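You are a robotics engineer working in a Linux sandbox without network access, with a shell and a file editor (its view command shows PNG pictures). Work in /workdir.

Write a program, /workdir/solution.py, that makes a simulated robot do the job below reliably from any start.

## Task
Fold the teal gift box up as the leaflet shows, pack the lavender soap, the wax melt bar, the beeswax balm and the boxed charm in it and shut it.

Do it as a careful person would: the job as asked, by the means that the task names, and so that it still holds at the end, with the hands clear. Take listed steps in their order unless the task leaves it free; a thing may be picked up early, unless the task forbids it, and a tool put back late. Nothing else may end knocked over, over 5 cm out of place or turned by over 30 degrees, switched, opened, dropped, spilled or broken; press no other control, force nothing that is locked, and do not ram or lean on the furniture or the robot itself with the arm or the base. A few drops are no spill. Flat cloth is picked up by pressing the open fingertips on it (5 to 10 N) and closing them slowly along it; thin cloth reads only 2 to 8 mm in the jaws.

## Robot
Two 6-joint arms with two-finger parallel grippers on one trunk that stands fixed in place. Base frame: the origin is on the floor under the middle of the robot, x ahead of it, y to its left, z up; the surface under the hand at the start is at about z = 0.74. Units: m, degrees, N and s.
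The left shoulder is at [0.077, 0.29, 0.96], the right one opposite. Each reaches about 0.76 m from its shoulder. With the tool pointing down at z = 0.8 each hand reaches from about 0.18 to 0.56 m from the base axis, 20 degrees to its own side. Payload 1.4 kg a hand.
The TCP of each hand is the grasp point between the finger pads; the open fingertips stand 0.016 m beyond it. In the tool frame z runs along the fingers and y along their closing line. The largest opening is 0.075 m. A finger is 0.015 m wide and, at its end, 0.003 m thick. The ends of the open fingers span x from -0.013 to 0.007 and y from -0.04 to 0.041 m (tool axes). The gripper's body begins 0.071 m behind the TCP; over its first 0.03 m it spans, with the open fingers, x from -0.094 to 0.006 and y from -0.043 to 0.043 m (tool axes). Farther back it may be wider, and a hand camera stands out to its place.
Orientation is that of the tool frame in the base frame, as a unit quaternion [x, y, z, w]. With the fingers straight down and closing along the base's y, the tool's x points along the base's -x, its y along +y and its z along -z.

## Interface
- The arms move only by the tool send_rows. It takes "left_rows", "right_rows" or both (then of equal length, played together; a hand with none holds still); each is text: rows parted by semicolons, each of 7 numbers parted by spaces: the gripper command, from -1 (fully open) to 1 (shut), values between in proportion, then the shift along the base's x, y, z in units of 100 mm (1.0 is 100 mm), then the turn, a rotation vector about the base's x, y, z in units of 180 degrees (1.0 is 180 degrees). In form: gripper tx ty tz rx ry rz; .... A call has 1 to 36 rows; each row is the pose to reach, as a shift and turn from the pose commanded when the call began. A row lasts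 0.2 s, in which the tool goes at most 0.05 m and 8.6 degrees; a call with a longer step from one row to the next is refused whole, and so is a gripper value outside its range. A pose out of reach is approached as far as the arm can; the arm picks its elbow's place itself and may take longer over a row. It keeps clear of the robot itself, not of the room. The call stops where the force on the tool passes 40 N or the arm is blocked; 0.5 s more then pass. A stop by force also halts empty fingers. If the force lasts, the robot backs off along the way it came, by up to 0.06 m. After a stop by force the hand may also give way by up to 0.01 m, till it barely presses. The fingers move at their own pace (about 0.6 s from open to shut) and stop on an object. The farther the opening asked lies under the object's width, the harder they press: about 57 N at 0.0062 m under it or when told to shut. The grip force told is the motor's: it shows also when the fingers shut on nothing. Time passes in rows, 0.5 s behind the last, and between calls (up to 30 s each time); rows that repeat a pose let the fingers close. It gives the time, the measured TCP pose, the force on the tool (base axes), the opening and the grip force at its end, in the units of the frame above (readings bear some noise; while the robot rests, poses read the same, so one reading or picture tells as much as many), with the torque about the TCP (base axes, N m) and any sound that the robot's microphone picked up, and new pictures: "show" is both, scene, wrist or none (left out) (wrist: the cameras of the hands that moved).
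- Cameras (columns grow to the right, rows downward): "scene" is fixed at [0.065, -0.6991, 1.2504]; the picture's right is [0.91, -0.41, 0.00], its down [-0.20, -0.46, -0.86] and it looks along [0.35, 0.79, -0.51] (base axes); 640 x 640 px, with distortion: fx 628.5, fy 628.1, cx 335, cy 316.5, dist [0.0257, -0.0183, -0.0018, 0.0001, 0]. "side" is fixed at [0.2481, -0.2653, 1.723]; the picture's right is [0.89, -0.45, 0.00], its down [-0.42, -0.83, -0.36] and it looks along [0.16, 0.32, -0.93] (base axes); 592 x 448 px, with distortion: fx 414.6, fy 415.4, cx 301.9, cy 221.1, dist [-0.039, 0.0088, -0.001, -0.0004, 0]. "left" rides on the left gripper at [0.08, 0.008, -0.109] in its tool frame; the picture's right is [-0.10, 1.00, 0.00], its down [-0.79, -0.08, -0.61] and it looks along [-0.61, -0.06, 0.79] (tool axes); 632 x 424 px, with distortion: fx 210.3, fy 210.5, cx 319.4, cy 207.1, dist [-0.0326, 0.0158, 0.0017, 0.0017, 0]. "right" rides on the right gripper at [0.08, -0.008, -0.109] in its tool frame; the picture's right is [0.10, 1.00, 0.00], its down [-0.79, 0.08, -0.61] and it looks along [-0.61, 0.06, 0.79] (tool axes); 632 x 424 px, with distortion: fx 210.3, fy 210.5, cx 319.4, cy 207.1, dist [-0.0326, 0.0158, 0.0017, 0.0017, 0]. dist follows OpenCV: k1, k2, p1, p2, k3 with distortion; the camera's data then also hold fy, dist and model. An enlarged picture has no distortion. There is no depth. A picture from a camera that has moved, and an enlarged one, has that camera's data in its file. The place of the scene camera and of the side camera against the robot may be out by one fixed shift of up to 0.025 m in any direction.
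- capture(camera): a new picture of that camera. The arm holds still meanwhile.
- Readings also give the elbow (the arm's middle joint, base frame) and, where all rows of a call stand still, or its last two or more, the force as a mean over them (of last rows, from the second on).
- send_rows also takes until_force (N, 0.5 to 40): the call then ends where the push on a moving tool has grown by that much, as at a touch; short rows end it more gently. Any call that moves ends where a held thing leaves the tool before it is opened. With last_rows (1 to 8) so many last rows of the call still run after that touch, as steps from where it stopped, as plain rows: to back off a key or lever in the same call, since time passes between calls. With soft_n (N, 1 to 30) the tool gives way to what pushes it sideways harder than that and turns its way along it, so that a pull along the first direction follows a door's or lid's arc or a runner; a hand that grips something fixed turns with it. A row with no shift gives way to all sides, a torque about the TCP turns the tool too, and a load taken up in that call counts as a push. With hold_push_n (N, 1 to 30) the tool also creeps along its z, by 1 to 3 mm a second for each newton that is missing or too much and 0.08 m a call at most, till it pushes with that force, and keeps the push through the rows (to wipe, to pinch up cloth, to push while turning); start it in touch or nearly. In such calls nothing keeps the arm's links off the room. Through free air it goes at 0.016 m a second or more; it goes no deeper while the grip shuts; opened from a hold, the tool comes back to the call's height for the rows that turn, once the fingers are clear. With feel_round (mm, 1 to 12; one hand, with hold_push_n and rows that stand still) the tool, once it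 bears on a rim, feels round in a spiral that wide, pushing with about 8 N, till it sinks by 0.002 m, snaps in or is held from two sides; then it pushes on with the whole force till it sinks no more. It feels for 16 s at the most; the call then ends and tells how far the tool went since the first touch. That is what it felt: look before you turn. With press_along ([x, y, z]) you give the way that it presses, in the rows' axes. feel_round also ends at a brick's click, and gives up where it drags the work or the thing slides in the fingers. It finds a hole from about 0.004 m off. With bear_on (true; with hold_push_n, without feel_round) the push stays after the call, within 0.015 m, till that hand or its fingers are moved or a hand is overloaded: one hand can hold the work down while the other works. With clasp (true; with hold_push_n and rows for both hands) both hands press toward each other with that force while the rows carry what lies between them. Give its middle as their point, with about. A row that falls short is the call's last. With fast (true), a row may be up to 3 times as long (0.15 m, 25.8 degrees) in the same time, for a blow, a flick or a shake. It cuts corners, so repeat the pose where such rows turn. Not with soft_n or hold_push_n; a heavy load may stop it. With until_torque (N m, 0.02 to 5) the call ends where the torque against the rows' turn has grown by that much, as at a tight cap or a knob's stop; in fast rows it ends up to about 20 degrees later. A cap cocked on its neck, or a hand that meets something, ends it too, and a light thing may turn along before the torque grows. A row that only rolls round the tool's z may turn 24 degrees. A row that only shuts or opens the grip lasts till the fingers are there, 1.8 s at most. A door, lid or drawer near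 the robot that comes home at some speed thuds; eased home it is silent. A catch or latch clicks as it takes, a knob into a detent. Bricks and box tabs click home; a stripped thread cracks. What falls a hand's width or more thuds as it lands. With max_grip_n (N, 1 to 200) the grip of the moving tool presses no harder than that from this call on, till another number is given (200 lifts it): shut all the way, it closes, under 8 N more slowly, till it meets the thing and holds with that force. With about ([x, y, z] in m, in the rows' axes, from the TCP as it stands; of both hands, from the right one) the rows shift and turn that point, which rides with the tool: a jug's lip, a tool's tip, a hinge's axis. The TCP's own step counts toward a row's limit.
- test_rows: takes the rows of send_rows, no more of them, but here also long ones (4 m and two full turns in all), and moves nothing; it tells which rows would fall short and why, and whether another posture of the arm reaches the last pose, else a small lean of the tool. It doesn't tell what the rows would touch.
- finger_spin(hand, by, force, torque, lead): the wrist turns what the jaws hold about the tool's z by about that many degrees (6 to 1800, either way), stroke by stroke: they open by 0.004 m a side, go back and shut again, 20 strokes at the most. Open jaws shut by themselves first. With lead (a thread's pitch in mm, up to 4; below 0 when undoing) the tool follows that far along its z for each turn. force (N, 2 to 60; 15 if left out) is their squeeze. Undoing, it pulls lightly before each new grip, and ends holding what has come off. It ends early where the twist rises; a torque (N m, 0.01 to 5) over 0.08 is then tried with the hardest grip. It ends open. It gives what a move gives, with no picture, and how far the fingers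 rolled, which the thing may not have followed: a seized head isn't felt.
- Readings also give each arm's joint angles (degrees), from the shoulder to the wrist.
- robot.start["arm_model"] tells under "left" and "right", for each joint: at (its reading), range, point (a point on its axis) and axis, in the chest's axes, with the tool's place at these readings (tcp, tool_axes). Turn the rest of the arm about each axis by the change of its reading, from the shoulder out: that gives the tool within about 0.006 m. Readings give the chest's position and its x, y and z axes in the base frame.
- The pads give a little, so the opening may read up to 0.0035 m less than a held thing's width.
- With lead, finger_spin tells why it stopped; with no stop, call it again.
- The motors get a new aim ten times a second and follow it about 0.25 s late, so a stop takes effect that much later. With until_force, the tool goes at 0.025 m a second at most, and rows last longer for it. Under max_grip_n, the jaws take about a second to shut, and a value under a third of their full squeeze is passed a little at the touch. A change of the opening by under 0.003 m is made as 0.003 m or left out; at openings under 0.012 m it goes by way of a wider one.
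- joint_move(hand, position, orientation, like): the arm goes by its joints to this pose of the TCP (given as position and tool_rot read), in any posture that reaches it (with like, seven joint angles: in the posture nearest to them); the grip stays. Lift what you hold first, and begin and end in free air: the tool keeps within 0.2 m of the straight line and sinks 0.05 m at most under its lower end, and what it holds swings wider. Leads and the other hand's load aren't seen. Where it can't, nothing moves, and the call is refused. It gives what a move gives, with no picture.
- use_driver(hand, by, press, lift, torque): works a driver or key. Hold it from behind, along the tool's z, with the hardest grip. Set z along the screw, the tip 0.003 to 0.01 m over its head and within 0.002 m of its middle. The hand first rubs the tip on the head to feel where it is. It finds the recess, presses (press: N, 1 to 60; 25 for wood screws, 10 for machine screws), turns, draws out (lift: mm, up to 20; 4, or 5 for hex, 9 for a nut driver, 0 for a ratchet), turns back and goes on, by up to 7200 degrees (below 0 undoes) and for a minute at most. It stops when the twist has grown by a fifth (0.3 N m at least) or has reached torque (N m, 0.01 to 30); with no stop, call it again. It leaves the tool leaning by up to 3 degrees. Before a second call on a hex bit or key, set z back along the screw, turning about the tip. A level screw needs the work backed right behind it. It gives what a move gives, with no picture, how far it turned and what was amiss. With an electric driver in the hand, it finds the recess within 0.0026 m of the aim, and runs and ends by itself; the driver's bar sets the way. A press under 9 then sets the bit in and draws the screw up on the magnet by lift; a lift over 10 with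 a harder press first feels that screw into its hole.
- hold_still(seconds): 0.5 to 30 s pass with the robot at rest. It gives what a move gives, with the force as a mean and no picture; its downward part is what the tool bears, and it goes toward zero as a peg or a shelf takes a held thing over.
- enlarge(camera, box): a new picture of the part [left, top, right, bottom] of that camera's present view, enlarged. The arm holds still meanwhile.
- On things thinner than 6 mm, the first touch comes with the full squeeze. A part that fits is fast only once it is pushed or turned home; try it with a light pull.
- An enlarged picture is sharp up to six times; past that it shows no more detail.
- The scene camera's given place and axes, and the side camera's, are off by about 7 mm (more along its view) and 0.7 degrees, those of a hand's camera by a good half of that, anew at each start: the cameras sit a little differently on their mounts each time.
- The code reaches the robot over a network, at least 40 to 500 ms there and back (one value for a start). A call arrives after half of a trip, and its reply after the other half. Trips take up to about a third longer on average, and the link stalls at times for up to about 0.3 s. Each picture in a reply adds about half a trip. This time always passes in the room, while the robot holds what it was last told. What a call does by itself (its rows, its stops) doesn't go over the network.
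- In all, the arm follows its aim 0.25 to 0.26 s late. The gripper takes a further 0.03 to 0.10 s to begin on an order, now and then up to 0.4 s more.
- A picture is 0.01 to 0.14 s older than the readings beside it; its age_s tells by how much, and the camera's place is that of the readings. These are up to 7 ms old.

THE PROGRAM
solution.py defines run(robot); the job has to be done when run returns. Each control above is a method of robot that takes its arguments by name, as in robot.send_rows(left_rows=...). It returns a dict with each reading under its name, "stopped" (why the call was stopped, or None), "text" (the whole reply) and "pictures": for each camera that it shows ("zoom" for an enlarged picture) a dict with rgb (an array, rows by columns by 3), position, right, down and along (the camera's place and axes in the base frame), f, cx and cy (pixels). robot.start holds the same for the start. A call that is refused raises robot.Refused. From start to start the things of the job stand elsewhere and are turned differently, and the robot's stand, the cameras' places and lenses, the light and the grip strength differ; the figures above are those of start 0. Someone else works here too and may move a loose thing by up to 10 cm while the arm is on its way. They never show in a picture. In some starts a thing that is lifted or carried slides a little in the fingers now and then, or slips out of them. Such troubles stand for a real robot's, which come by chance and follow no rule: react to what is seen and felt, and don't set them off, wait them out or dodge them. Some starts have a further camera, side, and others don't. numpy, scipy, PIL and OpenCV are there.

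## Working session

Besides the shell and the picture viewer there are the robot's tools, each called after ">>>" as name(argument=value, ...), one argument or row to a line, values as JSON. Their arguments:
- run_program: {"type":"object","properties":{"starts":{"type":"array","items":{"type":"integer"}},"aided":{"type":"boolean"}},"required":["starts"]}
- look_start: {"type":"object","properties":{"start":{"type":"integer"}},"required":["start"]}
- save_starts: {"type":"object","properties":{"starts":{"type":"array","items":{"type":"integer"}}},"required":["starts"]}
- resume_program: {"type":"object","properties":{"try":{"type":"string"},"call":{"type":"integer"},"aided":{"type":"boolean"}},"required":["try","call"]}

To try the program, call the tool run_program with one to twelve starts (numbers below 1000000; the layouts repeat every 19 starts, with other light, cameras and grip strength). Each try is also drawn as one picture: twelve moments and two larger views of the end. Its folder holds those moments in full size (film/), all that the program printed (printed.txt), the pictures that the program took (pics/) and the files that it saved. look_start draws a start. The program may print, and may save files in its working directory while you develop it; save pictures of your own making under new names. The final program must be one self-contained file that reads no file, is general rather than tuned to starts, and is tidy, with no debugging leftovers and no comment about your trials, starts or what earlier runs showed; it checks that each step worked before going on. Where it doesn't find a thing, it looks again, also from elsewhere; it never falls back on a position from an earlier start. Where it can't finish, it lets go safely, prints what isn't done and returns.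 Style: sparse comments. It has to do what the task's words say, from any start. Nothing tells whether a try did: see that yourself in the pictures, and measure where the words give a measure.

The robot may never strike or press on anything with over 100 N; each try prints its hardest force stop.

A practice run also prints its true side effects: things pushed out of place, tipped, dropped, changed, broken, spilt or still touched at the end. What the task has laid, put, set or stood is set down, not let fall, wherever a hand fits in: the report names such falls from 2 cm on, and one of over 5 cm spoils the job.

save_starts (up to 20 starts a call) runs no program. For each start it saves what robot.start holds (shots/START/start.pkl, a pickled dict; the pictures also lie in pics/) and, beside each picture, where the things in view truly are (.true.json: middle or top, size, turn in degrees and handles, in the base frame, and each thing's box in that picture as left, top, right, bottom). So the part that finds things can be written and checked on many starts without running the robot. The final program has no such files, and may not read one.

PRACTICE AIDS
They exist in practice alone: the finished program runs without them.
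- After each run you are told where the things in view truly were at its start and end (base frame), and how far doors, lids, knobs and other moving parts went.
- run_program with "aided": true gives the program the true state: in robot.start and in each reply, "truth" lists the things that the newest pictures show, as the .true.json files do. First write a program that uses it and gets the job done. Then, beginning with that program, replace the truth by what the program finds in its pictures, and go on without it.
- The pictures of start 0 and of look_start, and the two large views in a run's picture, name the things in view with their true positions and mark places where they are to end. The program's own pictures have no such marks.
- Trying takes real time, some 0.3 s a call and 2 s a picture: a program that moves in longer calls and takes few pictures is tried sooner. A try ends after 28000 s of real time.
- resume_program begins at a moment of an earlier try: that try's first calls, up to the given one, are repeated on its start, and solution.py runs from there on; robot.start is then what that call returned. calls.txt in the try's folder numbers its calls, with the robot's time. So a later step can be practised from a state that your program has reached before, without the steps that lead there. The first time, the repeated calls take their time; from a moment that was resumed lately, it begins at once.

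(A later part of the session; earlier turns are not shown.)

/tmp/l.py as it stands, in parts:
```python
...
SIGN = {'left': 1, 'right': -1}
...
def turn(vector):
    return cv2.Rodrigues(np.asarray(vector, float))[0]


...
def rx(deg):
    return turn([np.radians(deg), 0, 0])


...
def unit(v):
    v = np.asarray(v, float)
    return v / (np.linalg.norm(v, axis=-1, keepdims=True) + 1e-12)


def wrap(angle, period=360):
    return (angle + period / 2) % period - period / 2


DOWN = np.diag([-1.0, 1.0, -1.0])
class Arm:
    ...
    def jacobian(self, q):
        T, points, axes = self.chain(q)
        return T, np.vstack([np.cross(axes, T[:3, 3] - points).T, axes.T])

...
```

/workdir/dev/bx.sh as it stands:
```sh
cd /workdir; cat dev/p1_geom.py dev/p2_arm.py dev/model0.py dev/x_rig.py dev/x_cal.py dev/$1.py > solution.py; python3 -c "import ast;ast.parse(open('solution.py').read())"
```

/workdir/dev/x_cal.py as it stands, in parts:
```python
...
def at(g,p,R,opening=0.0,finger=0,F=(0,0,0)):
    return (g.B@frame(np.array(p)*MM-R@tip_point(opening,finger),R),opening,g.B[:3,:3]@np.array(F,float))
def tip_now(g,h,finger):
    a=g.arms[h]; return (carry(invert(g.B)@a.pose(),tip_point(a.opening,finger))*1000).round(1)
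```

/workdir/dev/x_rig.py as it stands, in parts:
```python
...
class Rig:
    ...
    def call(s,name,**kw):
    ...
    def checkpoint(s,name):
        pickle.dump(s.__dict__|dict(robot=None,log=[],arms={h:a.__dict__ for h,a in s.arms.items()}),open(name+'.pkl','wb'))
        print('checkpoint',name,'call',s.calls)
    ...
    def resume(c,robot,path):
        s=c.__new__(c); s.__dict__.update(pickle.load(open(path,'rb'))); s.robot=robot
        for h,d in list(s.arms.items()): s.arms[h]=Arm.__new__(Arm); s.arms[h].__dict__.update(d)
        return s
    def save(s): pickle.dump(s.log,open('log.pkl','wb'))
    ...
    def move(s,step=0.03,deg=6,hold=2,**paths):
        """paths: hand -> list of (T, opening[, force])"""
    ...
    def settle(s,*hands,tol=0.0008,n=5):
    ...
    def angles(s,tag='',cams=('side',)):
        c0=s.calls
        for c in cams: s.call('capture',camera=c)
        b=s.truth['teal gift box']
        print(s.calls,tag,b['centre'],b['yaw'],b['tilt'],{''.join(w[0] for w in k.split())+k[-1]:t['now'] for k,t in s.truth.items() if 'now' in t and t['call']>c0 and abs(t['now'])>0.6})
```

```bash
cd /workdir; cat dev/model0.py dev/x_rig.py dev/x_cal.py dev/e3.py
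```

```text
import numpy as np, cv2
from scipy.spatial.transform import Rotation as Rot
TABLE=0.74; THICK=0.0028
def _m(p): return [(-u,v) for u,v in p[::-1]]
def _sym(p): return p+_m(p)
_side=[(91.5,-74.5),(137.3,-74.5),(137.3,74.5),(91.5,74.5)]
_fe=[(95.5,-133),(125.5,-133),(135.5,-112.5),(135.5,-73.2),(95.5,-73.2)]
_be=[(95.5,73.2),(135.5,73.2),(135.5,107),(125.5,127),(95.5,127)]
_wing=[(87,130),(94,131),(101,135.5),(108.5,143),(117,155.5),(125,171),(125,247),(87,260.5)]
# name: parent, pivot, axis, outline (counter-clockwise, mm)
PANELS={
 'base':(None,(0,0),(0,0),_sym([(91.5,-76.5),(91.5,76.5)])),
 'sideR':('base',(91.5,0),(0,-1),_side),'sideL':('base',(-91.5,0),(0,1),_m(_side)),
 'fearR':('sideR',(0,-73.2),(-1,0),_fe),'fearL':('sideL',(0,-73.2),(-1,0),_m(_fe)),
 'bearR':('sideR',(0,73.2),(1,0),_be),'bearL':('sideL',(0,73.2),(1,0),_m(_be)),
 'front':('base',(0,-76.5),(-1,0),_sym([(93.5,-123),(93.5,-76.5)])),
 'top':('front',(0,-121.6),(-1,0),_sym([(89.5,-128.5),(89.5,-121.6)])),
 'inner':('top',(0,-128.5),(-1,0),_sym([(33,-173),(34.5,-176),(66.5,-176),(68,-173),(86.7,-173),(89,-128.5)])),
 'back':('base',(0,76.5),(1,0),_sym([(92.5,76.5),(92.5,123.5)])),
 'lid':('back',(0,121.5),(1,0),_sym([(88.3,121.5),(88.3,268)])),
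 'wingR':('lid',(87,0),(0,-1),_wing),'wingL':('lid',(-87,0),(0,1),_m(_wing)),
 'flap':('lid',(0,264.5),(1,0),_sym([(83.5,264.5),(71,305)])),
}
SLOTS=[[(32,-72.7),(32,-68),(69,-68),(69,-72.7)]]; SLOTS.append(_m(SLOTS[0]))
def project(cam,P):
    d=(P-cam['p'])@cam['R']; z=np.maximum(d[...,2],1e-3); x=d[...,0]/z; y=d[...,1]/z
    k1,k2,p1,p2=cam['dist'][:4]; r2=np.minimum(x*x+y*y,6); s=1+k1*r2+k2*r2*r2
    return np.stack([cam['cx']+cam['fx']*(x*s+2*p1*x*y+p2*(r2+2*x*x)),cam['cy']+cam['fy']*(y*s+p1*(r2+2*y*y)+2*p2*x*y)],-1)
def camera(pic):
    R=np.stack([pic['right'],pic['down'],pic['along']],1); u,_,vt=np.linalg.svd(R)
    return dict(p=np.array(pic['position'],float),R=u@vt,fx=pic['f'],fy=pic.get('fy',pic['f']),cx=pic['cx'],cy=pic['cy'],dist=np.array(pic.get('dist',[0]*5),float))
def flat_edges(step=5):
    polys=[np.array(p[3],float) for p in PANELS.values()]
    pts=[];nr=[]
    for k,poly in enumerate(polys+[np.array(s,float) for s in SLOTS]):
        for a,b in zip(poly,np.roll(poly,-1,0)):
            L=np.linalg.norm(b-a)
            if L<4: continue
            n=max(1,int(L/step)); t=(b-a)/L; nn=np.array([t[1],-t[0]])
            for s in (np.arange(n)+.5)/n:
                q=a+(b-a)*s
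                if k>=len(polys) or not any(cv2.pointPolygonTest(p.astype('f4'),tuple(q+nn*d),False)>=0 for p in polys for d in (1,4.5)):
                    pts.append(q);nr.append(nn)
    return np.array(pts)/1000,np.array(nr)
EP,EN=flat_edges()
def fit_cam(cam,rgb,box,show=None):
    c,a=box; B=Rot.from_rotvec([0,0,a]).as_matrix()
    f=rgb.astype('f4'); T=(f[...,1]-f[...,0])/(f[...,1]+f[...,0]+10); V=f.max(-1)
    cam=dict(cam); N=np.c_[EN,np.zeros(len(EN))]@B.T
    P0=np.c_[EP,np.zeros(len(EP))]@B.T+[*c,TABLE]
    H,W=T.shape
    for rng in (40,30,20,12,8,5,4,3,3):
        P=P0.copy(); P[:,2]+=THICK*(((cam['p']-P)*N).sum(1)<0)
        q=project(cam,P); tg=project(cam,P+np.cross([0,0,1],N)*1e-3)-q; n=np.c_[tg[:,1],-tg[:,0]]; n/=np.linalg.norm(n,axis=1)[:,None]+1e-9
        n*=np.sign(((project(cam,P+N*1e-3)-q)*n).sum(1))[:,None]
        s=np.arange(-rng-2,rng+2.01,.5); X=(q[:,None]+s[None,:,None]*n[:,None]).astype('f4')
        t=cv2.remap(T,X[...,0],X[...,1],cv2.INTER_LINEAR,borderValue=np.nan); v=cv2.remap(V,X[...,0],X[...,1],cv2.INTER_LINEAR)
        ins=t[:,:-8];out=t[:,8:]; cross=(t[:,3:-5]>0.08)&(t[:,4:-4]<=0.08)&(ins>0.15)&(out<-0.03)&(v[:,8:]>70)
        d=np.where(cross,np.abs(s[4:-4]),1e9); j=d.argmin(1); i=np.arange(len(j)); ok=(d[i,j]<1e8)&(((P-cam['p'])@cam['R'])[:,2]>0.03)
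        t0=t[i,j+3];t1=t[i,j+4]; off=s[j+3]+.5*(t0-0.08)/(t0-t1+1e-9)
        P=P[ok];n=n[ok];tgt=q[ok]+off[ok,None]*n
        def mv(x): return dict(cam,p=cam['p']+x[:3],R=Rot.from_rotvec(x[3:]).as_matrix()@cam['R'])
        res=lambda x:((project(mv(x),P)-tgt)*n).sum(1)
        x=np.zeros(6)
        for it in range(4):
            r=res(x); J=np.stack([(res(x+e*1e-5)-r)/1e-5 for e in np.eye(6)],1); w=1/(1+(r/(rng/4))**2)
            x-=np.linalg.solve(J.T@(J*w[:,None])+np.diag([1e4]*3+[4e2]*3)*rng/10,J.T@(w*r))
        cam=mv(x); r=res(np.zeros(6))
    if show is not None:
        im=cv2.resize(rgb,None,fx=2,fy=2)
        for p in project(cam,P0+[0,0,THICK/2]): cv2.circle(im,tuple(int(z) for z in np.clip(p*2+.5,-1e4,1e4)),1,(255,0,0),-1)
        for p in tgt: cv2.circle(im,tuple(int(z) for z in p*2+.5),1,(255,255,0),-1)
        show.append(im)
    return cam,len(r),np.median(np.abs(r))

import pickle, sys
np.set_printoptions(suppress=True, linewidth=200, precision=4)
class Fail(Exception): pass
def tip_point(opening, finger):
    return np.array([0.0, finger*(opening/2+0.0015), 0.016])
def grip_for(opening): return float(np.clip(1-2*opening/0.075,-1,1))

class Rig:
    def __init__(s, robot):
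        s.robot=robot; s.calls=0; s.log=[]
        s.arms={h:Arm(h,robot.start) for h in SIDES}
        s.goal={h:s.arms[h].q.copy() for h in SIDES}
        s.lean={h:np.zeros(6) for h in SIDES}
        s.views={h:[] for h in SIDES}
        s.fixed={c:{k:v for k,v in p.items() if k!='rgb'}|{'shape':p['rgb'].shape} for c,p in robot.start['pictures'].items() if c not in SIDES}
        s.truth={}
    def call(s,name,**kw):
        r=getattr(s.robot,name)(**kw); s.calls+=1
        if 'left_position' in r:
            for a in s.arms.values(): a.read(r)
            s.time=r['time']
        if r.get('pictures'):
            for t in r.get('truth',[]): s.truth[t['name'].replace('teal gift box ','')]=t|{'call':s.calls}
        s.log.append(dict(name=name,r=r,q={h:a.q.copy() for h,a in s.arms.items()},order={h:a.order.copy() for h,a in s.arms.items()}))
        extra=[k+': '+str(v) for k,v in r.items() if not (k in('stopped','text','time','pictures','truth') or k.startswith(('left_','right_','chest')) or 'joints allow' in k or k=='taken' or 'of its own' in k)]
        if r['stopped'] or extra: print('!',s.calls,r['stopped'],extra)
        return r
    def checkpoint(s,name):
        pickle.dump(s.__dict__|dict(robot=None,log=[],arms={h:a.__dict__ for h,a in s.arms.items()}),open(name+'.pkl','wb'))
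        print('checkpoint',name,'call',s.calls)
    @classmethod
    def resume(c,robot,path):
        s=c.__new__(c); s.__dict__.update(pickle.load(open(path,'rb'))); s.robot=robot
        for h,d in list(s.arms.items()): s.arms[h]=Arm.__new__(Arm); s.arms[h].__dict__.update(d)
        return s
    def save(s): pickle.dump(s.log,open('log.pkl','wb'))
    def send(s,orders,grips,**kw):
        prev={h:s.arms[h].order for h in orders}; o2={h:[] for h in orders}; g2={h:[] for h in orders}
        for i in range(len(next(iter(orders.values())))):
            d=[gap(s.arms[h].fk(prev[h]),s.arms[h].fk(orders[h][i])) for h in orders]
            k=1+int(max(max(np.linalg.norm(x[:3])/0.047,np.degrees(np.linalg.norm(x[3:]))/8.2) for x in d))
            for h in orders:
                o2[h]+=[prev[h]+(orders[h][i]-prev[h])*j/k for j in range(1,k+1)]; g2[h]+=[grips[h][i]]*k; prev[h]=orders[h][i]
        orders,grips=o2,g2
        n=len(next(iter(orders.values())))
        for a in range(0,n,36):
            args=dict(kw); last={}
            for h,qs in orders.items():
                arm=s.arms[h]; rows=[]
                for q,g in zip(qs[a:a+36],grips[h][a:a+36]):
                    T=arm.fk(q); d=gap(arm.sent,T)
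                    rows.append(' '.join('%.5f'%x for x in [g,*(d[:3]*10),*(d[3:]/np.pi)]))
                args[h+'_rows']=';'.join(rows); last[h]=(q,T,g)
            for h,(q,T,g) in last.items(): s.arms[h].order=q; s.arms[h].sent=T; s.arms[h].grip=g
            r=s.call('send_rows',**args)
            if r['stopped']: raise Fail(r['stopped'])
    def move(s,step=0.03,deg=6,hold=2,**paths):
        """paths: hand -> list of (T, opening[, force])"""
        n=len(next(iter(paths.values())))
        prev={h:s.arms[h].fk(s.goal[h]+s.arms[h].slack(s.goal[h])) for h in paths}
        orders={h:[] for h in paths}; grips={h:[] for h in paths}
        force={h:getattr(s.arms[h],'push',np.zeros(3)) for h in paths}; gp={h:s.arms[h].grip for h in paths}
        for i in range(n):
            d={h:gap(prev[h],paths[h][i][0]) for h in paths}
            k=int(np.ceil(max(max(np.linalg.norm(x[:3])/step,np.degrees(np.linalg.norm(x[3:]))/deg,1e-3) for x in d.values())))
            k=max([k]+[int(np.linalg.norm(np.array(paths[h][i][2] if len(paths[h][i])>2 else [0,0,0])-force[h])/3) for h in paths])
            for h in paths:
                arm=s.arms[h]; w=paths[h][i]; F=np.array(w[2] if len(w)>2 else [0,0,0],float); g=grip_for(w[1])
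                for j in range(1,k+1):
                    q=arm.solve(nudged(prev[h],d[h]*j/k),s.goal[h])
                    if q is None: raise Fail(f'{h} out of reach {w[0][:3,3]} from {np.degrees(s.goal[h])}')
                    s.lean[h]=np.clip(s.lean[h]+(q-s.goal[h])/np.radians(0.15),-1,1); s.goal[h]=q
                    f=force[h]+(F-force[h])*j/k
                    orders[h].append(q+s.lean[h]*arm.FRICTION+arm.jacobian(q)[1][:3].T@f/arm.STIFFNESS); grips[h].append(gp[h]+(g-gp[h])*j/k)
                prev[h]=w[0]; force[h]=F; arm.push=F; gp[h]=g
        for h in paths: orders[h]+=[orders[h][-1]]*hold; grips[h]+=[grips[h][-1]]*hold
        s.send(orders,grips)
    def settle(s,*hands,tol=0.0008,n=5):
        for _ in range(n):
            orders={}
            for h in hands:
                arm=s.arms[h]; e=gap(arm.fk(arm.q),arm.fk(s.goal[h]))
                if np.linalg.norm(e[:3])>tol or np.linalg.norm(e[3:])>0.02:
                    dq=s.goal[h]-arm.q; sg=np.clip(dq/np.radians(0.12),-1,1)
                    stuck=arm.order-arm.q
                    o=np.where(np.abs(sg)<1,arm.order+0.5*dq,s.goal[h]+sg*np.maximum(arm.FRICTION*0.8,np.minimum(stuck*sg,arm.FRICTION*1.8)))
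                    orders[h]=[o]*3; s.lean[h]=np.clip((o-s.goal[h])/arm.FRICTION,-1,1)
            if not orders: break
            s.send(orders,{h:[s.arms[h].grip]*3 for h in orders})
    def say(s,h,tag='',B=None):
        a=s.arms[h]; e=gap(a.fk(s.goal[h]),a.fk(a.q))
        if B is not None: e=np.r_[B[:3,:3].T@e[:3],B[:3,:3].T@e[3:]]
        print(s.calls,tag,h[0],'err',(e[:3]*1000).round(1),np.degrees(e[3:]).round(1),'F',a.force,'op',a.opening)
    def zoom(s,cam,centre,size):
        pic=s.fixed[cam]
        d=np.array(centre)-pic['position']; z=d@pic['along']
        u=pic['cx']+pic['f']*(d@pic['right'])/z; v=pic['cy']+pic['f']*(d@pic['down'])/z
        H,W=pic['shape'][:2]; a=min(pic['f']*size/z/2,W/2); b=a*H/W
        u=np.clip(u,a,W-a); v=np.clip(v,b,H-b)
        return s.call('enlarge',camera=cam,box=[int(u-a),int(v-b),int(u+a),int(v+b)])
    def angles(s,tag='',cams=('side',)):
        c0=s.calls
        for c in cams: s.call('capture',camera=c)
        b=s.truth['teal gift box']
        print(s.calls,tag,b['centre'],b['yaw'],b['tilt'],{''.join(w[0] for w in k.split())+k[-1]:t['now'] for k,t in s.truth.items() if 'now' in t and t['call']>c0 and abs(t['now'])>0.6})

def apex(pic, mount, opening, fingers):
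    cam=camera(pic); cam.update(p=mount[:3,3],R=mount[:3,:3]); V=cv2.GaussianBlur(pic['rgb'].max(-1).astype('f4'),(0,0),0.8); out=[]
    for f in fingers:
        P=np.array([0.0055,f*(opening/2+0.003),0.016]); q=project(cam,P); up=unit(q-project(cam,P-[0,0,0.002]))
        up=unit(project(cam,P+[0.002,0,0])-q)
        r=int(cam['fx']*0.075); x,y=q.astype(int); x0,y0=max(x-r,0),max(y-r,0); sub=V[y0:y+int(1.5*r),x0:x+r]
        lo,hi=np.percentile(sub[-r//3:],5),np.median(sub[:r//3]); m=(sub<(lo+hi)/2+0.05*(hi-lo)).astype('u1')
        n,lab,st,_=cv2.connectedComponentsWithStats(m); k=1+np.argmax(st[1:,4]); ys,xs=np.nonzero(lab==k)
        pts=np.c_[xs+x0,ys+y0].astype(float); hgt=pts@up; top=pts[hgt>hgt.max()-cam['fx']*0.004].mean(0); top+=up*(hgt.max()+0.3-top@up)
        out.append((P,top,cam))
    return out
def fit_mount(found, mount):
    d=np.zeros(3)
    res=lambda d:np.concatenate([(project(dict(c,p=c['p']+d),P)-q)/c['fx']*0.15 for P,q,c in found])
    for _ in range(4):
        r=res(d); J=np.stack([(res(d+e*1e-5)-r)/1e-5 for e in np.eye(3)],1); d-=np.linalg.lstsq(J,r,rcond=None)[0]
    print('mount',(d*1000).round(1),(res(d)*1000).round(1))
    return frame(mount[:3,3]+d,mount[:3,:3])
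def look(g,h,box):
    arm=g.arms[h]; pic=g.call('capture',camera=h)['pictures'][h]; cam=camera(pic); T=arm.pose()@arm.mount; cam.update(p=T[:3,3],R=T[:3,:3])
    c,n,m=fit_cam(cam,pic['rgb'],box); true=frame(c['p'],c['R'])@invert(arm.mount); e=gap(arm.pose(),true)
    print('look',h,n,round(m,2),(e[:3]*1000).round(1),np.degrees(e[3:]).round(1))
    g.views[h].append((arm.q.copy(),true)); arm.local=np.zeros(6)
    W=np.array([1,1,1,.25,.25,.25])/0.001
    A=[];Y=[]
    for q,T in g.views[h]:
        tau=arm.weight(q); qq=q+arm.slack(q); F,J=arm.jacobian(qq)
        A.append(np.hstack([J,J*tau])*W[:,None]); Y.append(gap(F,T)*W)
    pr=np.r_[[0.06]*6,np.radians([0.01,0.08,0.2,0.7,0.7,0.01])]; x0=np.r_[arm.offset,arm.flex-arm.FLEX]
    A=np.vstack(A+[np.diag(1/pr)]); Y=np.concatenate(Y+[-x0/pr]); x=np.linalg.lstsq(A,Y,rcond=None)[0]
    arm.offset=arm.offset+x[:6]; arm.flex=arm.flex+x[6:]
    return true
def setup(robot):
    g=Rig(robot); t=[t for t in robot.start['truth'] if t['name']=='teal gift box'][0]
    g.box=(np.array(t['centre'][:2]),np.radians(t['yaw'])); g.B=B=frame([*t['centre'][:2],TABLE],rz(t['yaw']+90))
    g.move(**{h:[(frame([0.33,0.22*SIGN[h],0.93],DOWN),0.075)] for h in SIDES})
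    for h in SIDES:
        sg=SIGN[h]; arm=g.arms[h]
        for k,(p,R) in enumerate([([0,0.06*sg,0.12],DOWN),([0,0.12*sg,0.06],rx(-45*sg)@DOWN),([0,0.02*sg,0.06],DOWN)]):
            g.move(hold=5,**{h:[(B@frame(p,R),0.075)]})
            if k==0:
                f=apex(g.call('enlarge',camera=h,box=[225,145,415,272])['pictures']['zoom'],arm.mount,arm.opening,(-1,1))
                arm.mount=fit_mount(f,arm.mount)
            look(g,h,g.box)
        g.move(**{h:[(B@frame([0,0.16*sg,0.12],rx(-25*sg)@DOWN),0.075)]})
    g.checkpoint('cal')
    return g
def at(g,p,R,opening=0.0,finger=0,F=(0,0,0)):
    return (g.B@frame(np.array(p)*MM-R@tip_point(opening,finger),R),opening,g.B[:3,:3]@np.array(F,float))
def tip_now(g,h,finger):
    a=g.arms[h]; return (carry(invert(g.B)@a.pose(),tip_point(a.opening,finger))*1000).round(1)

def run(robot):
    g=Rig.resume(robot,'/workdir/runs/009_start6/down.pkl'); B=g.B; arm=g.arms['right']
    def ang():
        g.call('capture',camera='right'); return [g.truth[k]['now'] if g.truth[k]['call']==g.calls else None for k in('right side','right front ear')],g.truth['teal gift box']['centre'],g.truth['teal gift box']['tilt']
    def rep(tag): print(g.calls,tag,tip_now(g,'right',-1),(B[:3,:3].T@arm.force).round(1),ang())
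    try:
        RR=rx(12)@DOWN; f=14
        g.move(left=[at(g,[0,55,3],rx(-25)@DOWN,F=(0,-3,-24))])
        P=lambda y,z,F=(0,0,0),R=RR:at(g,[0,y,z],R,0.075,-1,F)
        g.move(right=[P(-146,15)]); g.settle('right')
        g.move(right=[P(-141,0),P(-141,0,(0,0,-2)),P(-137,0,(0,3,-2)),P(-137,0,(0,f,-2))],step=0.004); rep('pushed')
        for a,f in ((10,14),(17,14),(24,13),(30,12),(37,10),(45,8),(55,6)):
            c,s=np.cos(np.radians(a)),np.sin(np.radians(a))
            g.move(right=[P(-91.5-47*c,46*s-1,(0,f,0))],step=0.003); rep(a)
            if g.truth['right side']['now']<1: return
        g.move(right=[P(-125,25),P(-150,15)],step=0.004); rep('free')
        g.move(right=[P(-150,3)],step=0.004)
        for y,z in ((-120,15,),(-105,25),(-90,30)):
            g.move(right=[P(y,z)],step=0.004); rep(y)
        g.move(right=[P(-145,15)],step=0.004); rep('free')
        g.checkpoint('s90')
        for y,z in ((-95,30),(-80,30),(-68,28)):
            g.move(right=[P(y,z,R=rx(35)@DOWN)],step=0.004); rep(y)
        g.move(right=[P(-145,25,R=rx(35)@DOWN)],step=0.004); rep('free')
        g.call('hold_still',seconds=20); rep('later')
    finally: g.save()
```

View /workdir/start0/pics/000_scene.png

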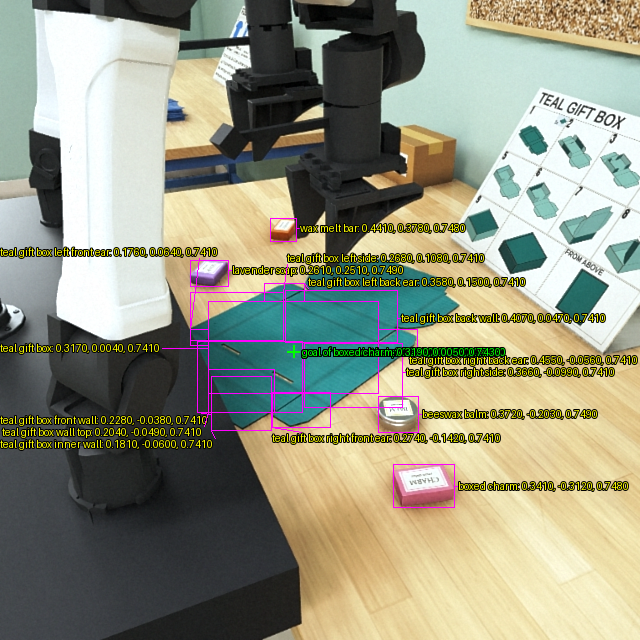

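View /workdir/start0/pics/000_side.png

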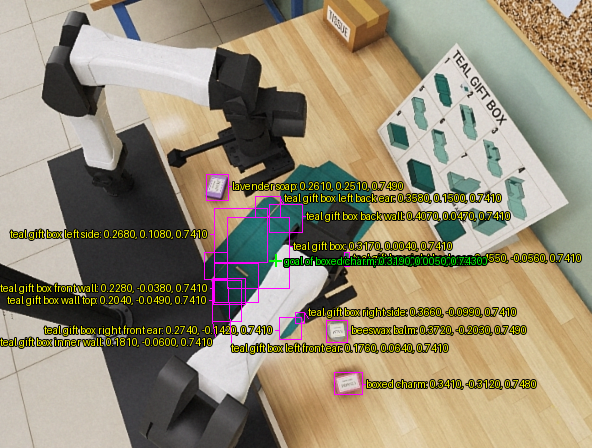

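```bash
cd /workdir; ls runs/013_start6 runs/013_start6/pics runs/013_start6/film; cat runs/013_start6/printed.txt; ls pics | head -50; cat dev/mont.py
```

```text
runs/013_start6:
calls.txt
film
film.png
log.pkl
pics
printed.txt
s90.pkl
solution.py

runs/013_start6/film:
00_38s.png
01_44s.png
02_52s.png
03_57s.png
04_62s.png
05_68s.png
06_73s.png
07_81s.png
08_87s.png
09_94s.png
10_115s.png
11_115s.png

runs/013_start6/pics:
048_right.json
048_right.png
050_right.json
050_right.png
052_right.json
052_right.png
055_right.json
055_right.png
057_right.json
057_right.png
059_right.json
059_right.png
062_right.json
062_right.png
064_right.json
064_right.png
067_right.json
067_right.png
070_right.json
070_right.png
073_right.json
073_right.png
075_right.json
075_right.png
078_right.json
078_right.png
080_right.json
080_right.png
083_right.json
083_right.png
085_right.json
085_right.png
088_right.json
088_right.png
091_right.json
091_right.png
35 pushed [  -2.1 -133.     1. ] [ -3.4 -15.    3.7] ([-0.0, 0.0], [0.386, -0.015, 0.741], 0)
37 10 [  -1.6 -132.8    3.8] [  0.4 -11.1  -2.7] ([2.8, 0.0], [0.386, -0.015, 0.741], 0)
39 17 [  -1.7 -132.4    7.1] [ -0.5 -11.9  -3.2] ([7.4, 0.0], [0.386, -0.015, 0.741], 0)
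41 24 [  -1.9 -132.    11.1] [ -0.2 -12.2  -3.6] ([12.4, 0.0], [0.386, -0.015, 0.741], 0)
43 30 [  -1.8 -130.8   15.8] [ -0.6 -10.5  -4. ] ([19.2, 0.0], [0.386, -0.015, 0.741], 0)
45 37 [ 13.4 -76.7  41.3] [-0.8  0.3 -1.6] ([5.5, 0.0], [0.386, -0.015, 0.741], 0)
47 45 [ 10.3 -78.7  42.5] [-0.9 -0.4 -1.1] ([5.5, 0.0], [0.386, -0.015, 0.741], 0)
49 55 [ 10.1 -83.3  46. ] [-0.7 -0.6 -1.6] ([5.5, 0.0], [0.386, -0.015, 0.741], 0)
51 free [  -2.5 -150.1   13.9] [ 3.3  1.7 -1.3] ([5.5, 0.0], [0.386, -0.015, 0.741], 0)
54 -120 [  -1.7 -120.9   15.1] [-2.3 -2.6  0.2] ([5.5, 0.0], [0.386, -0.015, 0.741], 0)
56 -105 [  -1.7 -106.    23.3] [-1.  -1.6  0.2] ([5.5, 0.0], [0.386, -0.015, 0.741], 0)
58 -90 [ -1.  -91.4  29.2] [-2.1 -2.8  1.2] ([5.5, 0.0], [0.386, -0.015, 0.741], 0)
60 free [  -2.5 -147.2   13.6] [ 2.4  1.8 -0.5] ([5.5, 0.0], [0.386, -0.016, 0.741], 0)
checkpoint s90 call 61
62 -95 [ -0.9 -96.5  28.6] [ 3.1  1.6 -1. ] ([5.5, 0.0], [0.386, -0.016, 0.741], 0)
64 -80 [ -2.3 -80.   29.5] [-2.9 -2.3  1.3] ([5.5, 0.0], [0.386, -0.016, 0.741], 0)
66 -68 [ -2.6 -68.1  27.4] [-2.3 -1.8  1. ] ([5.5, 0.0], [0.386, -0.016, 0.741], 0)
68 free [   0.1 -146.4   23.8] [ 2.   1.3 -2.3] ([5.5, 0.0], [0.386, -0.016, 0.741], 0)
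70 later [  -0.9 -147.4   24.2] [ 1.6  1.  -1.2] ([5.5, 0.0], [0.386, -0.017, 0.741], 0)
import sys,glob
from PIL import Image, ImageDraw
def mont(fs,cols,w,out='/tmp/m.png',crop=None):
    ims=[Image.open(f).convert('RGB') for f in fs]
    if crop: ims=[i.crop(crop) for i in ims]
    ims=[i.resize((w,int(i.height*w/i.width)),Image.LANCZOS) for i in ims]
    h=max(i.height for i in ims)
    W=Image.new('RGB',(cols*w,h*((len(ims)+cols-1)//cols)))
    for k,(im,f) in enumerate(zip(ims,fs)):
        d=ImageDraw.Draw(im); t=f.split('/')[-1][:-4]; d.rectangle([0,0,7*len(t),12],fill='black'); d.text((1,0),t,fill='yellow')
        W.paste(im,((k%cols)*w,(k//cols)*h))
    W.save(out)
if __name__=='__main__':
    mont(sys.argv[3:],int(sys.argv[1]),int(sys.argv[2]))
```

```bash
cd /workdir; ls -R pics | head; ls runs/002_start0/pics runs/003_start3/pics | head -80
```

```text
pics:
runs/002_start0/pics:
000_left.json
000_left.png
000_right.json
000_right.png
000_scene.json
000_scene.png
000_side.json
000_side.png
001_left.json
001_left.png
001_right.json
001_right.png
001_scene.json
001_scene.png
002_zoom.json
002_zoom.png
003_zoom.json
003_zoom.png
004_side.json
004_side.png
005_zoom.json
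005_zoom.png

runs/003_start3/pics:
000_left.json
000_left.png
000_right.json
000_right.png
000_scene.json
000_scene.png
000_side.json
000_side.png
001_left.json
001_left.png
001_right.json
001_right.png
001_scene.json
001_scene.png
002_zoom.json
002_zoom.png
003_zoom.json
003_zoom.png
004_zoom.json
004_zoom.png
005_zoom.json
005_zoom.png
006_zoom.json
006_zoom.png
007_zoom.json
007_zoom.png
008_zoom.json
008_zoom.png
009_zoom.json
009_zoom.png
010_zoom.json
010_zoom.png
011_side.json
011_side.png
```

View /workdir/runs/013_start6/film.png

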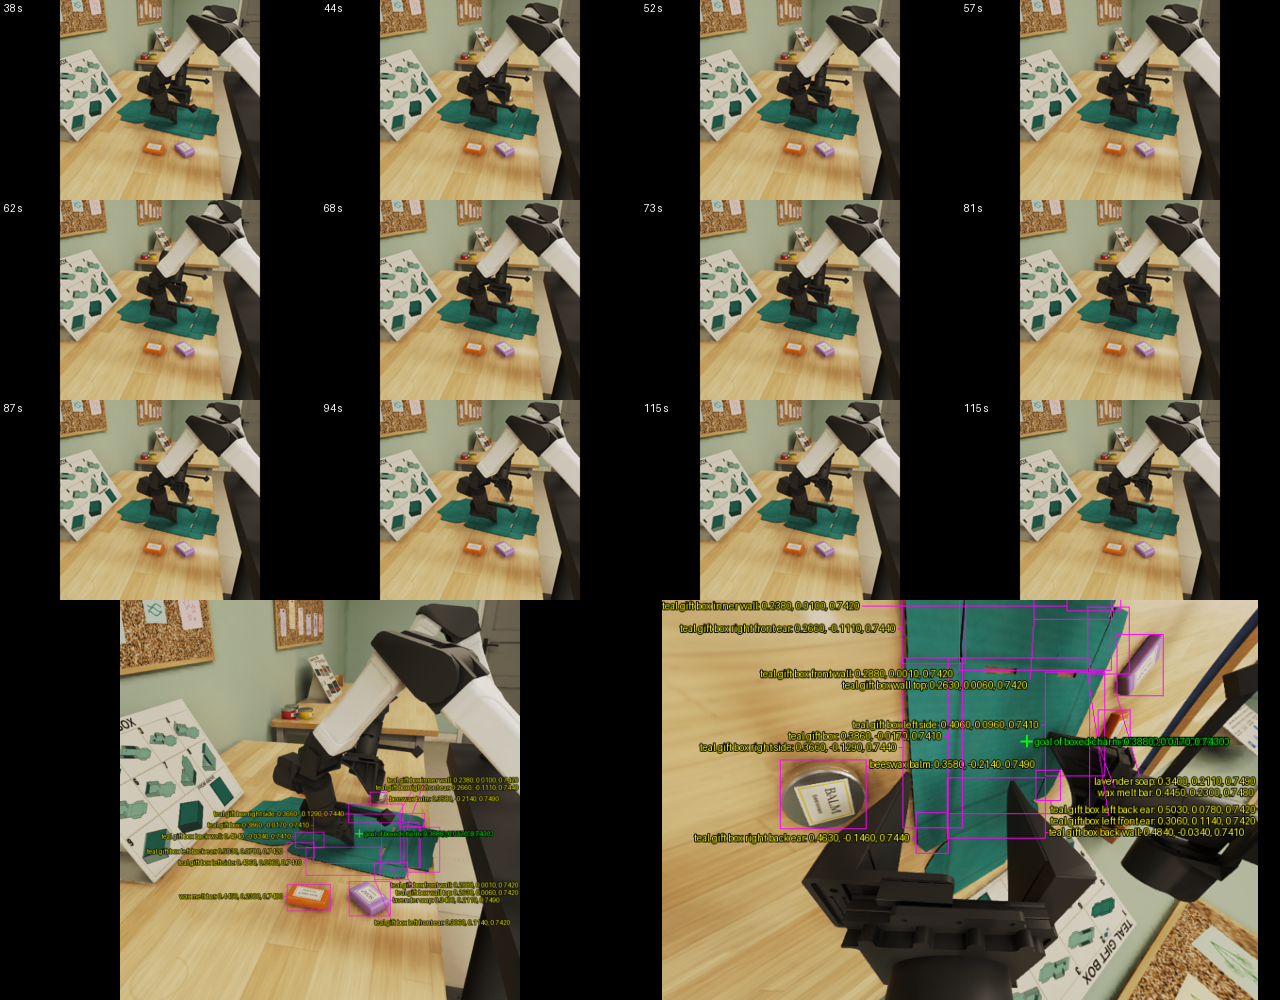

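```bash
cd /workdir; python3 dev/mont.py 4 400 runs/002_start0/pics/00[235]_zoom.png runs/003_start3/pics/0*_zoom.png
```

```text
(no output)
```

View /tmp/m.png

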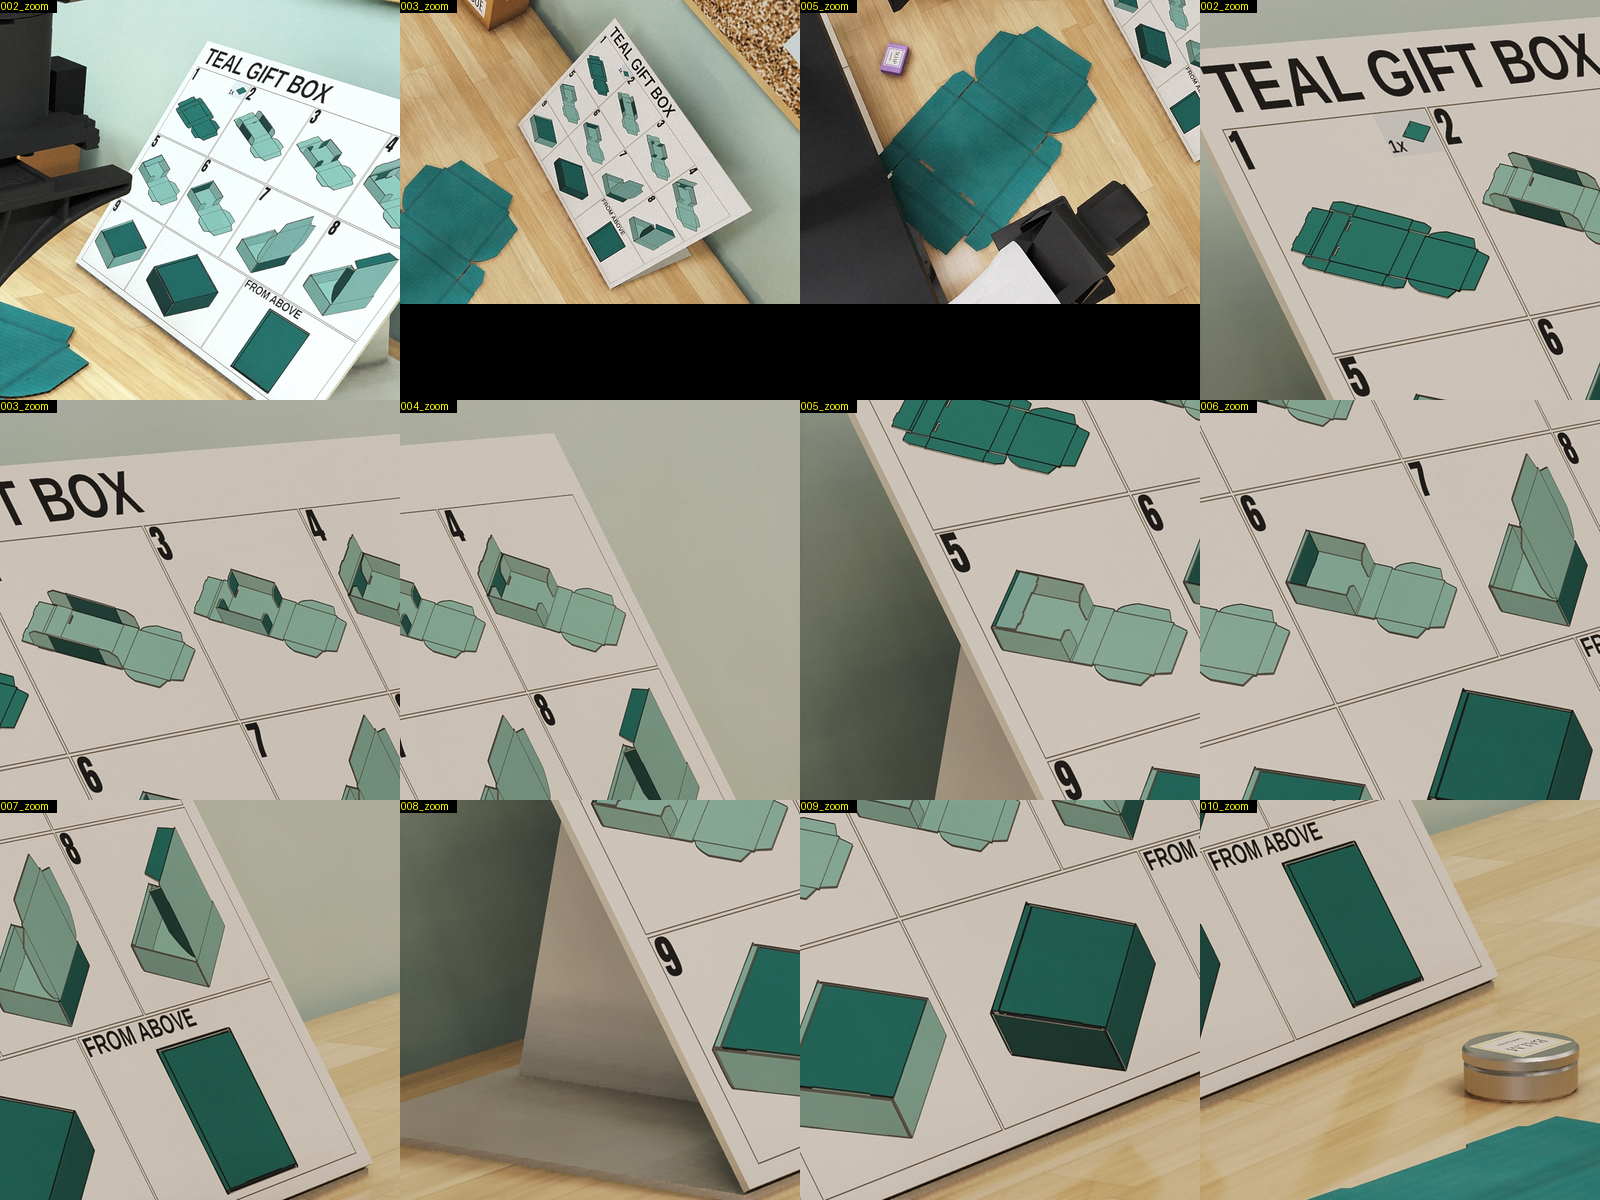

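```bash
cd /workdir; cat > dev/e4.py <<'EOF'

def run(robot):
    g=Rig.resume(robot,'/workdir/runs/013_start6/s90.pkl'); B=g.B; arm=g.arms['right']
    def ang():
        g.call('capture',camera='right'); return [g.truth[k]['now'] if g.truth[k]['call']==g.calls else None for k in('right side','right front ear')],g.truth['teal gift box']['centre'],g.truth['teal gift box']['tilt']
    def rep(tag): print(g.calls,tag,tip_now(g,'right',-1),(B[:3,:3].T@arm.force).round(1),ang())
    try:
        RR=rx(35)@DOWN
        P=lambda y,z,F=(0,0,0),R=RR:at(g,[0,y,z],R,0.075,-1,F)
        A=lambda a,r=36,F=(0,0,0):P(-91.5-r*np.cos(np.radians(a)),r*np.sin(np.radians(a)),F)
        g.move(right=[P(-146,15)]); g.settle('right')
        g.move(right=[P(-143,2),P(-143,0,(0,0,-1)),P(-134,0,(0,5,0))],step=0.004); rep('pushed')
        g.move(right=[P(-133,8,(0,5,1))],step=0.003); rep('up8')
        g.move(right=[P(-130,16,(0,4,2))],step=0.003); rep('up16')
        g.move(right=[A(35,40,(0,3,2))],step=0.003); rep('35')
        g.move(right=[A(20,38),P(-135,3),P(-145,3)],step=0.004); rep('free')
        last=10
        for a in (55,75,95,115,135):
            g.move(right=[A(x) for x in range(last,a+1,5)],step=0.005); rep(a)
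            g.move(right=[A(x) for x in range(a,max(a-60,9),-5)],step=0.005); rep('free'); last=max(a-60,10)
        g.checkpoint('side')
        g.call('hold_still',seconds=30); rep('later')
    finally: g.save()
EOF
sh dev/bx.sh e4
```

```text
(no output)
```

>>> resume_program(
  try="013_start6",
  call=61,
  aided=true,
)

```text
start 6: the program ran to its end; ended at 168 s after 34 calls; force stops 0; side effects: gw box is still touched; gw box right side is still touched; picture: runs/014_start6/film.png
truly, at the start (base frame, m): teal gift box middle [0.386, -0.015, 0.741], turned -100.0 degrees; lavender soap middle [0.34, 0.211, 0.749], turned -44.0 degrees; teal gift box inside top [0.388, -0.015, 0.743], turned -100.0 degrees; wax melt bar middle [0.445, 0.23, 0.748], turned -3.0 degrees; beeswax balm middle [0.358, -0.214, 0.749], turned -13.0 degrees; boxed charm middle [0.567, -0.224, 0.748], turned -34.0 degrees; teal gift box right front ear middle [0.267, -0.11, 0.741], turned to -0.0 degrees (shut 90.0, open 0.0); teal gift box left front ear middle [0.305, 0.115, 0.741], turned to -0.0 degrees (shut 90.0, open 0.0); teal gift box right side middle [0.367, -0.127, 0.741], turned to 0.0 degrees (shut 90.0, open 0.0); teal gift box left side middle [0.406, 0.098, 0.741], turned to 0.0 degrees (shut 90.0, open 0.0); teal gift box front wall middle [0.288, 0.002, 0.741], turned to -0.0 degrees (shut 90.0, open 0.0); teal gift box wall top middle [0.263, 0.006, 0.741], turned to -0.0 degrees (shut 90.0, open 0.0); teal gift box inner wall middle [0.238, 0.011, 0.741], turned to -0.0 degrees (shut 90.0, open 0.0); teal gift box right back ear middle [0.464, -0.144, 0.741], turned to 0.0 degrees (shut 90.0, open 0.0); teal gift box left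 back ear middle [0.503, 0.081, 0.741], turned to 0.0 degrees (shut 90.0, open 0.0); teal gift box back wall middle [0.484, -0.032, 0.741], turned to -0.0 degrees (shut 90.0, open 0.0)
truly, at the end (base frame, m): teal gift box middle [0.386, -0.017, 0.741], turned -100.0 degrees; lavender soap middle [0.34, 0.211, 0.749], turned -44.0 degrees; teal gift box inside top [0.388, -0.017, 0.743], turned -100.0 degrees; wax melt bar middle [0.445, 0.23, 0.748], turned -3.0 degrees; beeswax balm middle [0.358, -0.214, 0.749], turned -13.0 degrees; boxed charm middle [0.567, -0.224, 0.748], turned -34.0 degrees; teal gift box right side middle [0.368, -0.119, 0.761], turned to 57.9 degrees (shut 90.0, open 0.0); teal gift box left side middle [0.407, 0.095, 0.742], turned to 0.0 degrees (shut 90.0, open 0.0); teal gift box right front ear middle [0.267, -0.101, 0.761], turned to 0.0 degrees (shut 90.0, open 0.0); teal gift box left back ear middle [0.504, 0.077, 0.742], turned to 0.0 degrees (shut 90.0, open 0.0); teal gift box right back ear middle [0.465, -0.137, 0.76], turned to 0.0 degrees (shut 90.0, open 0.0); teal gift box left front ear middle [0.307, 0.113, 0.742], turned to -0.0 degrees (shut 90.0, open 0.0); teal gift box back wall middle [0.484, -0.035, 0.741], turned to 0.0 degrees (shut 90.0, open 0.0); teal gift box front wall middle [0.289, 0.001, 0.742], turned to 0.0 degrees (shut 90.0, open 0.0); teal gift box wall top middle [0.263, 0.005, 0.742], turned to -0.0 degrees (shut 90.0, open 0.0); teal gift box inner wall middle [0.238, 0.01, 0.742], turned to -0.0 degrees (shut 90.0, open 0.0)
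truly, parts that move: teal gift box right front ear turns from 90 (shut) to 0 (open) degrees: -0 at the start, -0 to -0 on the way, 0 at the end; teal gift box left front ear turns from 90 (shut) to 0 (open) degrees: -0 at the start, -0 to -0 on the way, -0 at the end; teal gift box right side turns from 90 (shut) to 0 (open) degrees: 0 at the start, 0 to 62.3 on the way, 57.9 at the end; teal gift box left side turns from 90 (shut) to 0 (open) degrees: 0 at the start, 0 to 0 on the way, 0 at the end; teal gift box front wall turns from 90 (shut) to 0 (open) degrees: -0 at the start, -0 to -0 on the way, 0 at the end; teal gift box wall top turns from 90 (shut) to 0 (open) degrees: -0 at the start, -0 to -0 on the way, -0 at the end; teal gift box inner wall turns from 90 (shut) to 0 (open) degrees: -0 at the start, -0 to -0 on the way, -0 at the end; teal gift box right back ear turns from 90 (shut) to 0 (open) degrees: 0 at the start, 0 to 0 on the way, 0 at the end
64 pushed [   0.7 -133.7    1.8] [-2.5 -8.2  3.8] ([5.7, 0.0], [0.386, -0.016, 0.741], 0)
66 up8 [   1.1 -132.6    7.1] [ 1.1 -5.7 -2.9] ([12.5, 0.0], [0.386, -0.016, 0.741], 0)
68 up16 [   0.8 -131.1   13.7] [ 0.1 -4.2 -4.8] ([21.3, 0.0], [0.386, -0.016, 0.741], 0)
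70 35 [   0.7 -129.8   17.2] [ 0.2 -3.8 -5.6] ([26.5, 0.0], [0.386, -0.016, 0.741], 0)
72 free [  -0.2 -145.3    1.9] [ 1.9  2.  -1.6] ([10.5, 0.0], [0.386, -0.016, 0.741], 0)
74 55 [  -3.6 -128.8   16.4] [ 0.7 -2.7 -5.3] ([28.2, 0.0], [0.386, -0.016, 0.741], 0)
76 free [  -2.7 -133.6    2.9] [ 0.2 -0.5  1.7] ([11.8, 0.0], [0.386, -0.016, 0.741], 0)
78 75 [  -3.5 -126.1   19.1] [ 0.8 -5.7 -2.5] ([33.8, 0.0], [0.386, -0.016, 0.741], 0)
80 free [  -3.1 -132.7    8.1] [ 0.3 -1.   1.9] ([18.3, 0.0], [0.386, -0.016, 0.741], 0)
82 95 [  -4.  -123.2   21.6] [-3.  -9.9  2.1] ([39.9, 0.0], [0.386, -0.016, 0.741], 0)
84 free [  -3.1 -128.5   16.4] [-0.   0.1  0.3] ([31.7, 0.0], [0.386, -0.016, 0.741], 0)
86 115 [  -5.5 -104.6   21. ] [-2.8 -7.8  1.3] ([61.5, 0.0], [0.386, -0.016, 0.741], 0)
88 free [  -5.4 -118.5   24.2] [ 1.2  0.2 -2.3] ([49.3, 0.0], [0.386, -0.016, 0.741], 0)
90 135 [ -8.  -99.2  12.4] [-2.2 -9.2  3. ] ([62.3, 0.0], [0.386, -0.016, 0.741], 0)
92 free [  -6.7 -110.8   24.3] [ 2.5  0.6 -3.9] ([58.1, 0.0], [0.386, -0.016, 0.741], 0)
checkpoint side call 93
94 later [  -7.5 -111.6   24.9] [ 1.8 -0.3 -3.7] ([57.9, 0.0], [0.386, -0.017, 0.741], 0)
```

```bash
cd /workdir; cat >> dev/x_cal.py <<'EOF'
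def angs(g,cam,*names):
    g.call('capture',camera=cam); b=g.truth['teal gift box']
    return {k:g.truth[k]['now'] for k in names if g.truth[k]['call']==g.calls},b['centre'],b['yaw'],b['tilt']
def sweep(g,h,c,axis,p0,angles,R,opening=0.0,finger=0,f=0.0,fmax=10,radial=0.0,extra=(0,0,0),tol=1.5,verbose=True,watch=None,step=0.006):
    c=np.array(c,float); axis=unit(axis); p0=np.array(p0,float); c=c+axis*((p0-c)@axis); r0=p0-c; arm=g.arms[h]
    rot=lambda a:turn(axis*np.radians(a))
    def where():
        d=tip_now(g,h,finger)-c; return np.degrees(np.arctan2(np.cross(r0,d)@axis,r0@d)),np.linalg.norm(d-axis*(d@axis))
    now=angles[0]; last=angles[0]
    for k,a in enumerate(list(angles[1:])+[angles[-1]]*4):
        pts=[]
        for x in np.linspace(last,a,2+int(abs(a-last)/8))[1:]:
            m=now+(x-last); n=unit(rot(m)@r0); t=np.cross(axis,n)
            pts.append(at(g,c+rot(x)@r0,R(x) if callable(R) else R,opening,finger,f*t-radial*n+extra))
        g.move(step=step,hold=0,**{h:pts}); last=a
        m,r=where(); now=a+wrap(m-a); lag=np.radians(a-now)*np.linalg.norm(r0)
        if verbose: print(g.calls,'  cmd',round(a,1),'is',round(now,1),'r',round(r,1),'f',round(f,1),tip_now(g,h,finger),(g.B[:3,:3].T@arm.force).round(1),angs(g,h,*watch) if watch else '')
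        if k>=len(angles)-2 and lag<tol: break
        J=arm.jacobian(arm.q)[1][:3]; t=g.B[:3,:3]@np.cross(axis,unit(rot(now)@r0)); C=t@J@np.diag(1/arm.STIFFNESS)@J.T@t*1000
        f=float(np.clip(f+0.7*lag/C,0,fmax))
    return now,f
EOF
cat > dev/e5.py <<'EOF'

def side(g,h,v=False):
    s=SIGN[h]; o='left' if h=='right' else 'right'; name=h+' side'
    g.move(**{h:[at(g,[0,s*150,40],rx(-s*12)@DOWN,0.075,s)],o:[at(g,[0,-s*15,30],rx(s*25)@DOWN)]})
    g.move(**{h:[at(g,[0,s*146,10],rx(-s*12)@DOWN,0.075,s)],o:[at(g,[0,-s*15,8],rx(s*25)@DOWN)]}); g.settle(h,o)
    g.move(**{o:[at(g,[0,-s*15,3],rx(s*25)@DOWN),at(g,[0,-s*15,3],rx(s*25)@DOWN,F=(0,s*3,-22))]})
    P=lambda y,z,F=(0,0,0),t=12,op=0.075:at(g,[0,s*y,z],rx(-s*t)@DOWN,op,s,F)
    g.move(step=0.004,**{h:[P(141,0),P(141,0,(0,0,-2)),P(137,0,(0,-s*3,-2)),P(137,0,(0,-s*11,-2))]})
    p0=tip_now(g,h,s); print(g.calls,'edge',p0)
    sweep(g,h,[0,s*(abs(p0[1])-46),p0[2]],[s,0,0],p0,[0,5,10,15,20,25,29],lambda a:rx(-s*(12+a*0.5))@DOWN,0.075,s,f=1.5,fmax=7,radial=11)
    print(angs(g,h,name))
    p=tip_now(g,h,s)
    g.move(step=0.006,**{h:[P(abs(p[1])+3,p[2]-3,t=26),P(146,8,t=35)]}); print('free',angs(g,h,name))
    g.move(step=0.004,**{h:[P(143,1,t=35),P(143,0,(0,0,-1),t=35),P(133,0,(0,-s*5,0),t=35)]})
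    p0=tip_now(g,h,s); print(g.calls,'under',p0)
    sweep(g,h,[0,s*(abs(p0[1])-40),p0[2]],[s,0,0],p0,np.arange(0,101,10),rx(-s*35)@DOWN,0.075,s,f=3,fmax=9,radial=3,watch=[name])
    p=tip_now(g,h,s)
    g.move(step=0.006,**{h:[P(abs(p[1]),p[2],t=35),P(110,35,t=35)]}); print('free',angs(g,h,name))
def run(robot):
    g=Rig.resume(robot,'/workdir/runs/007_start6/cal.pkl')
    try:
        side(g,'right'); g.checkpoint('s1')
    finally: g.save()
EOF
sh dev/bx.sh e5
```

```text
(no output)
```

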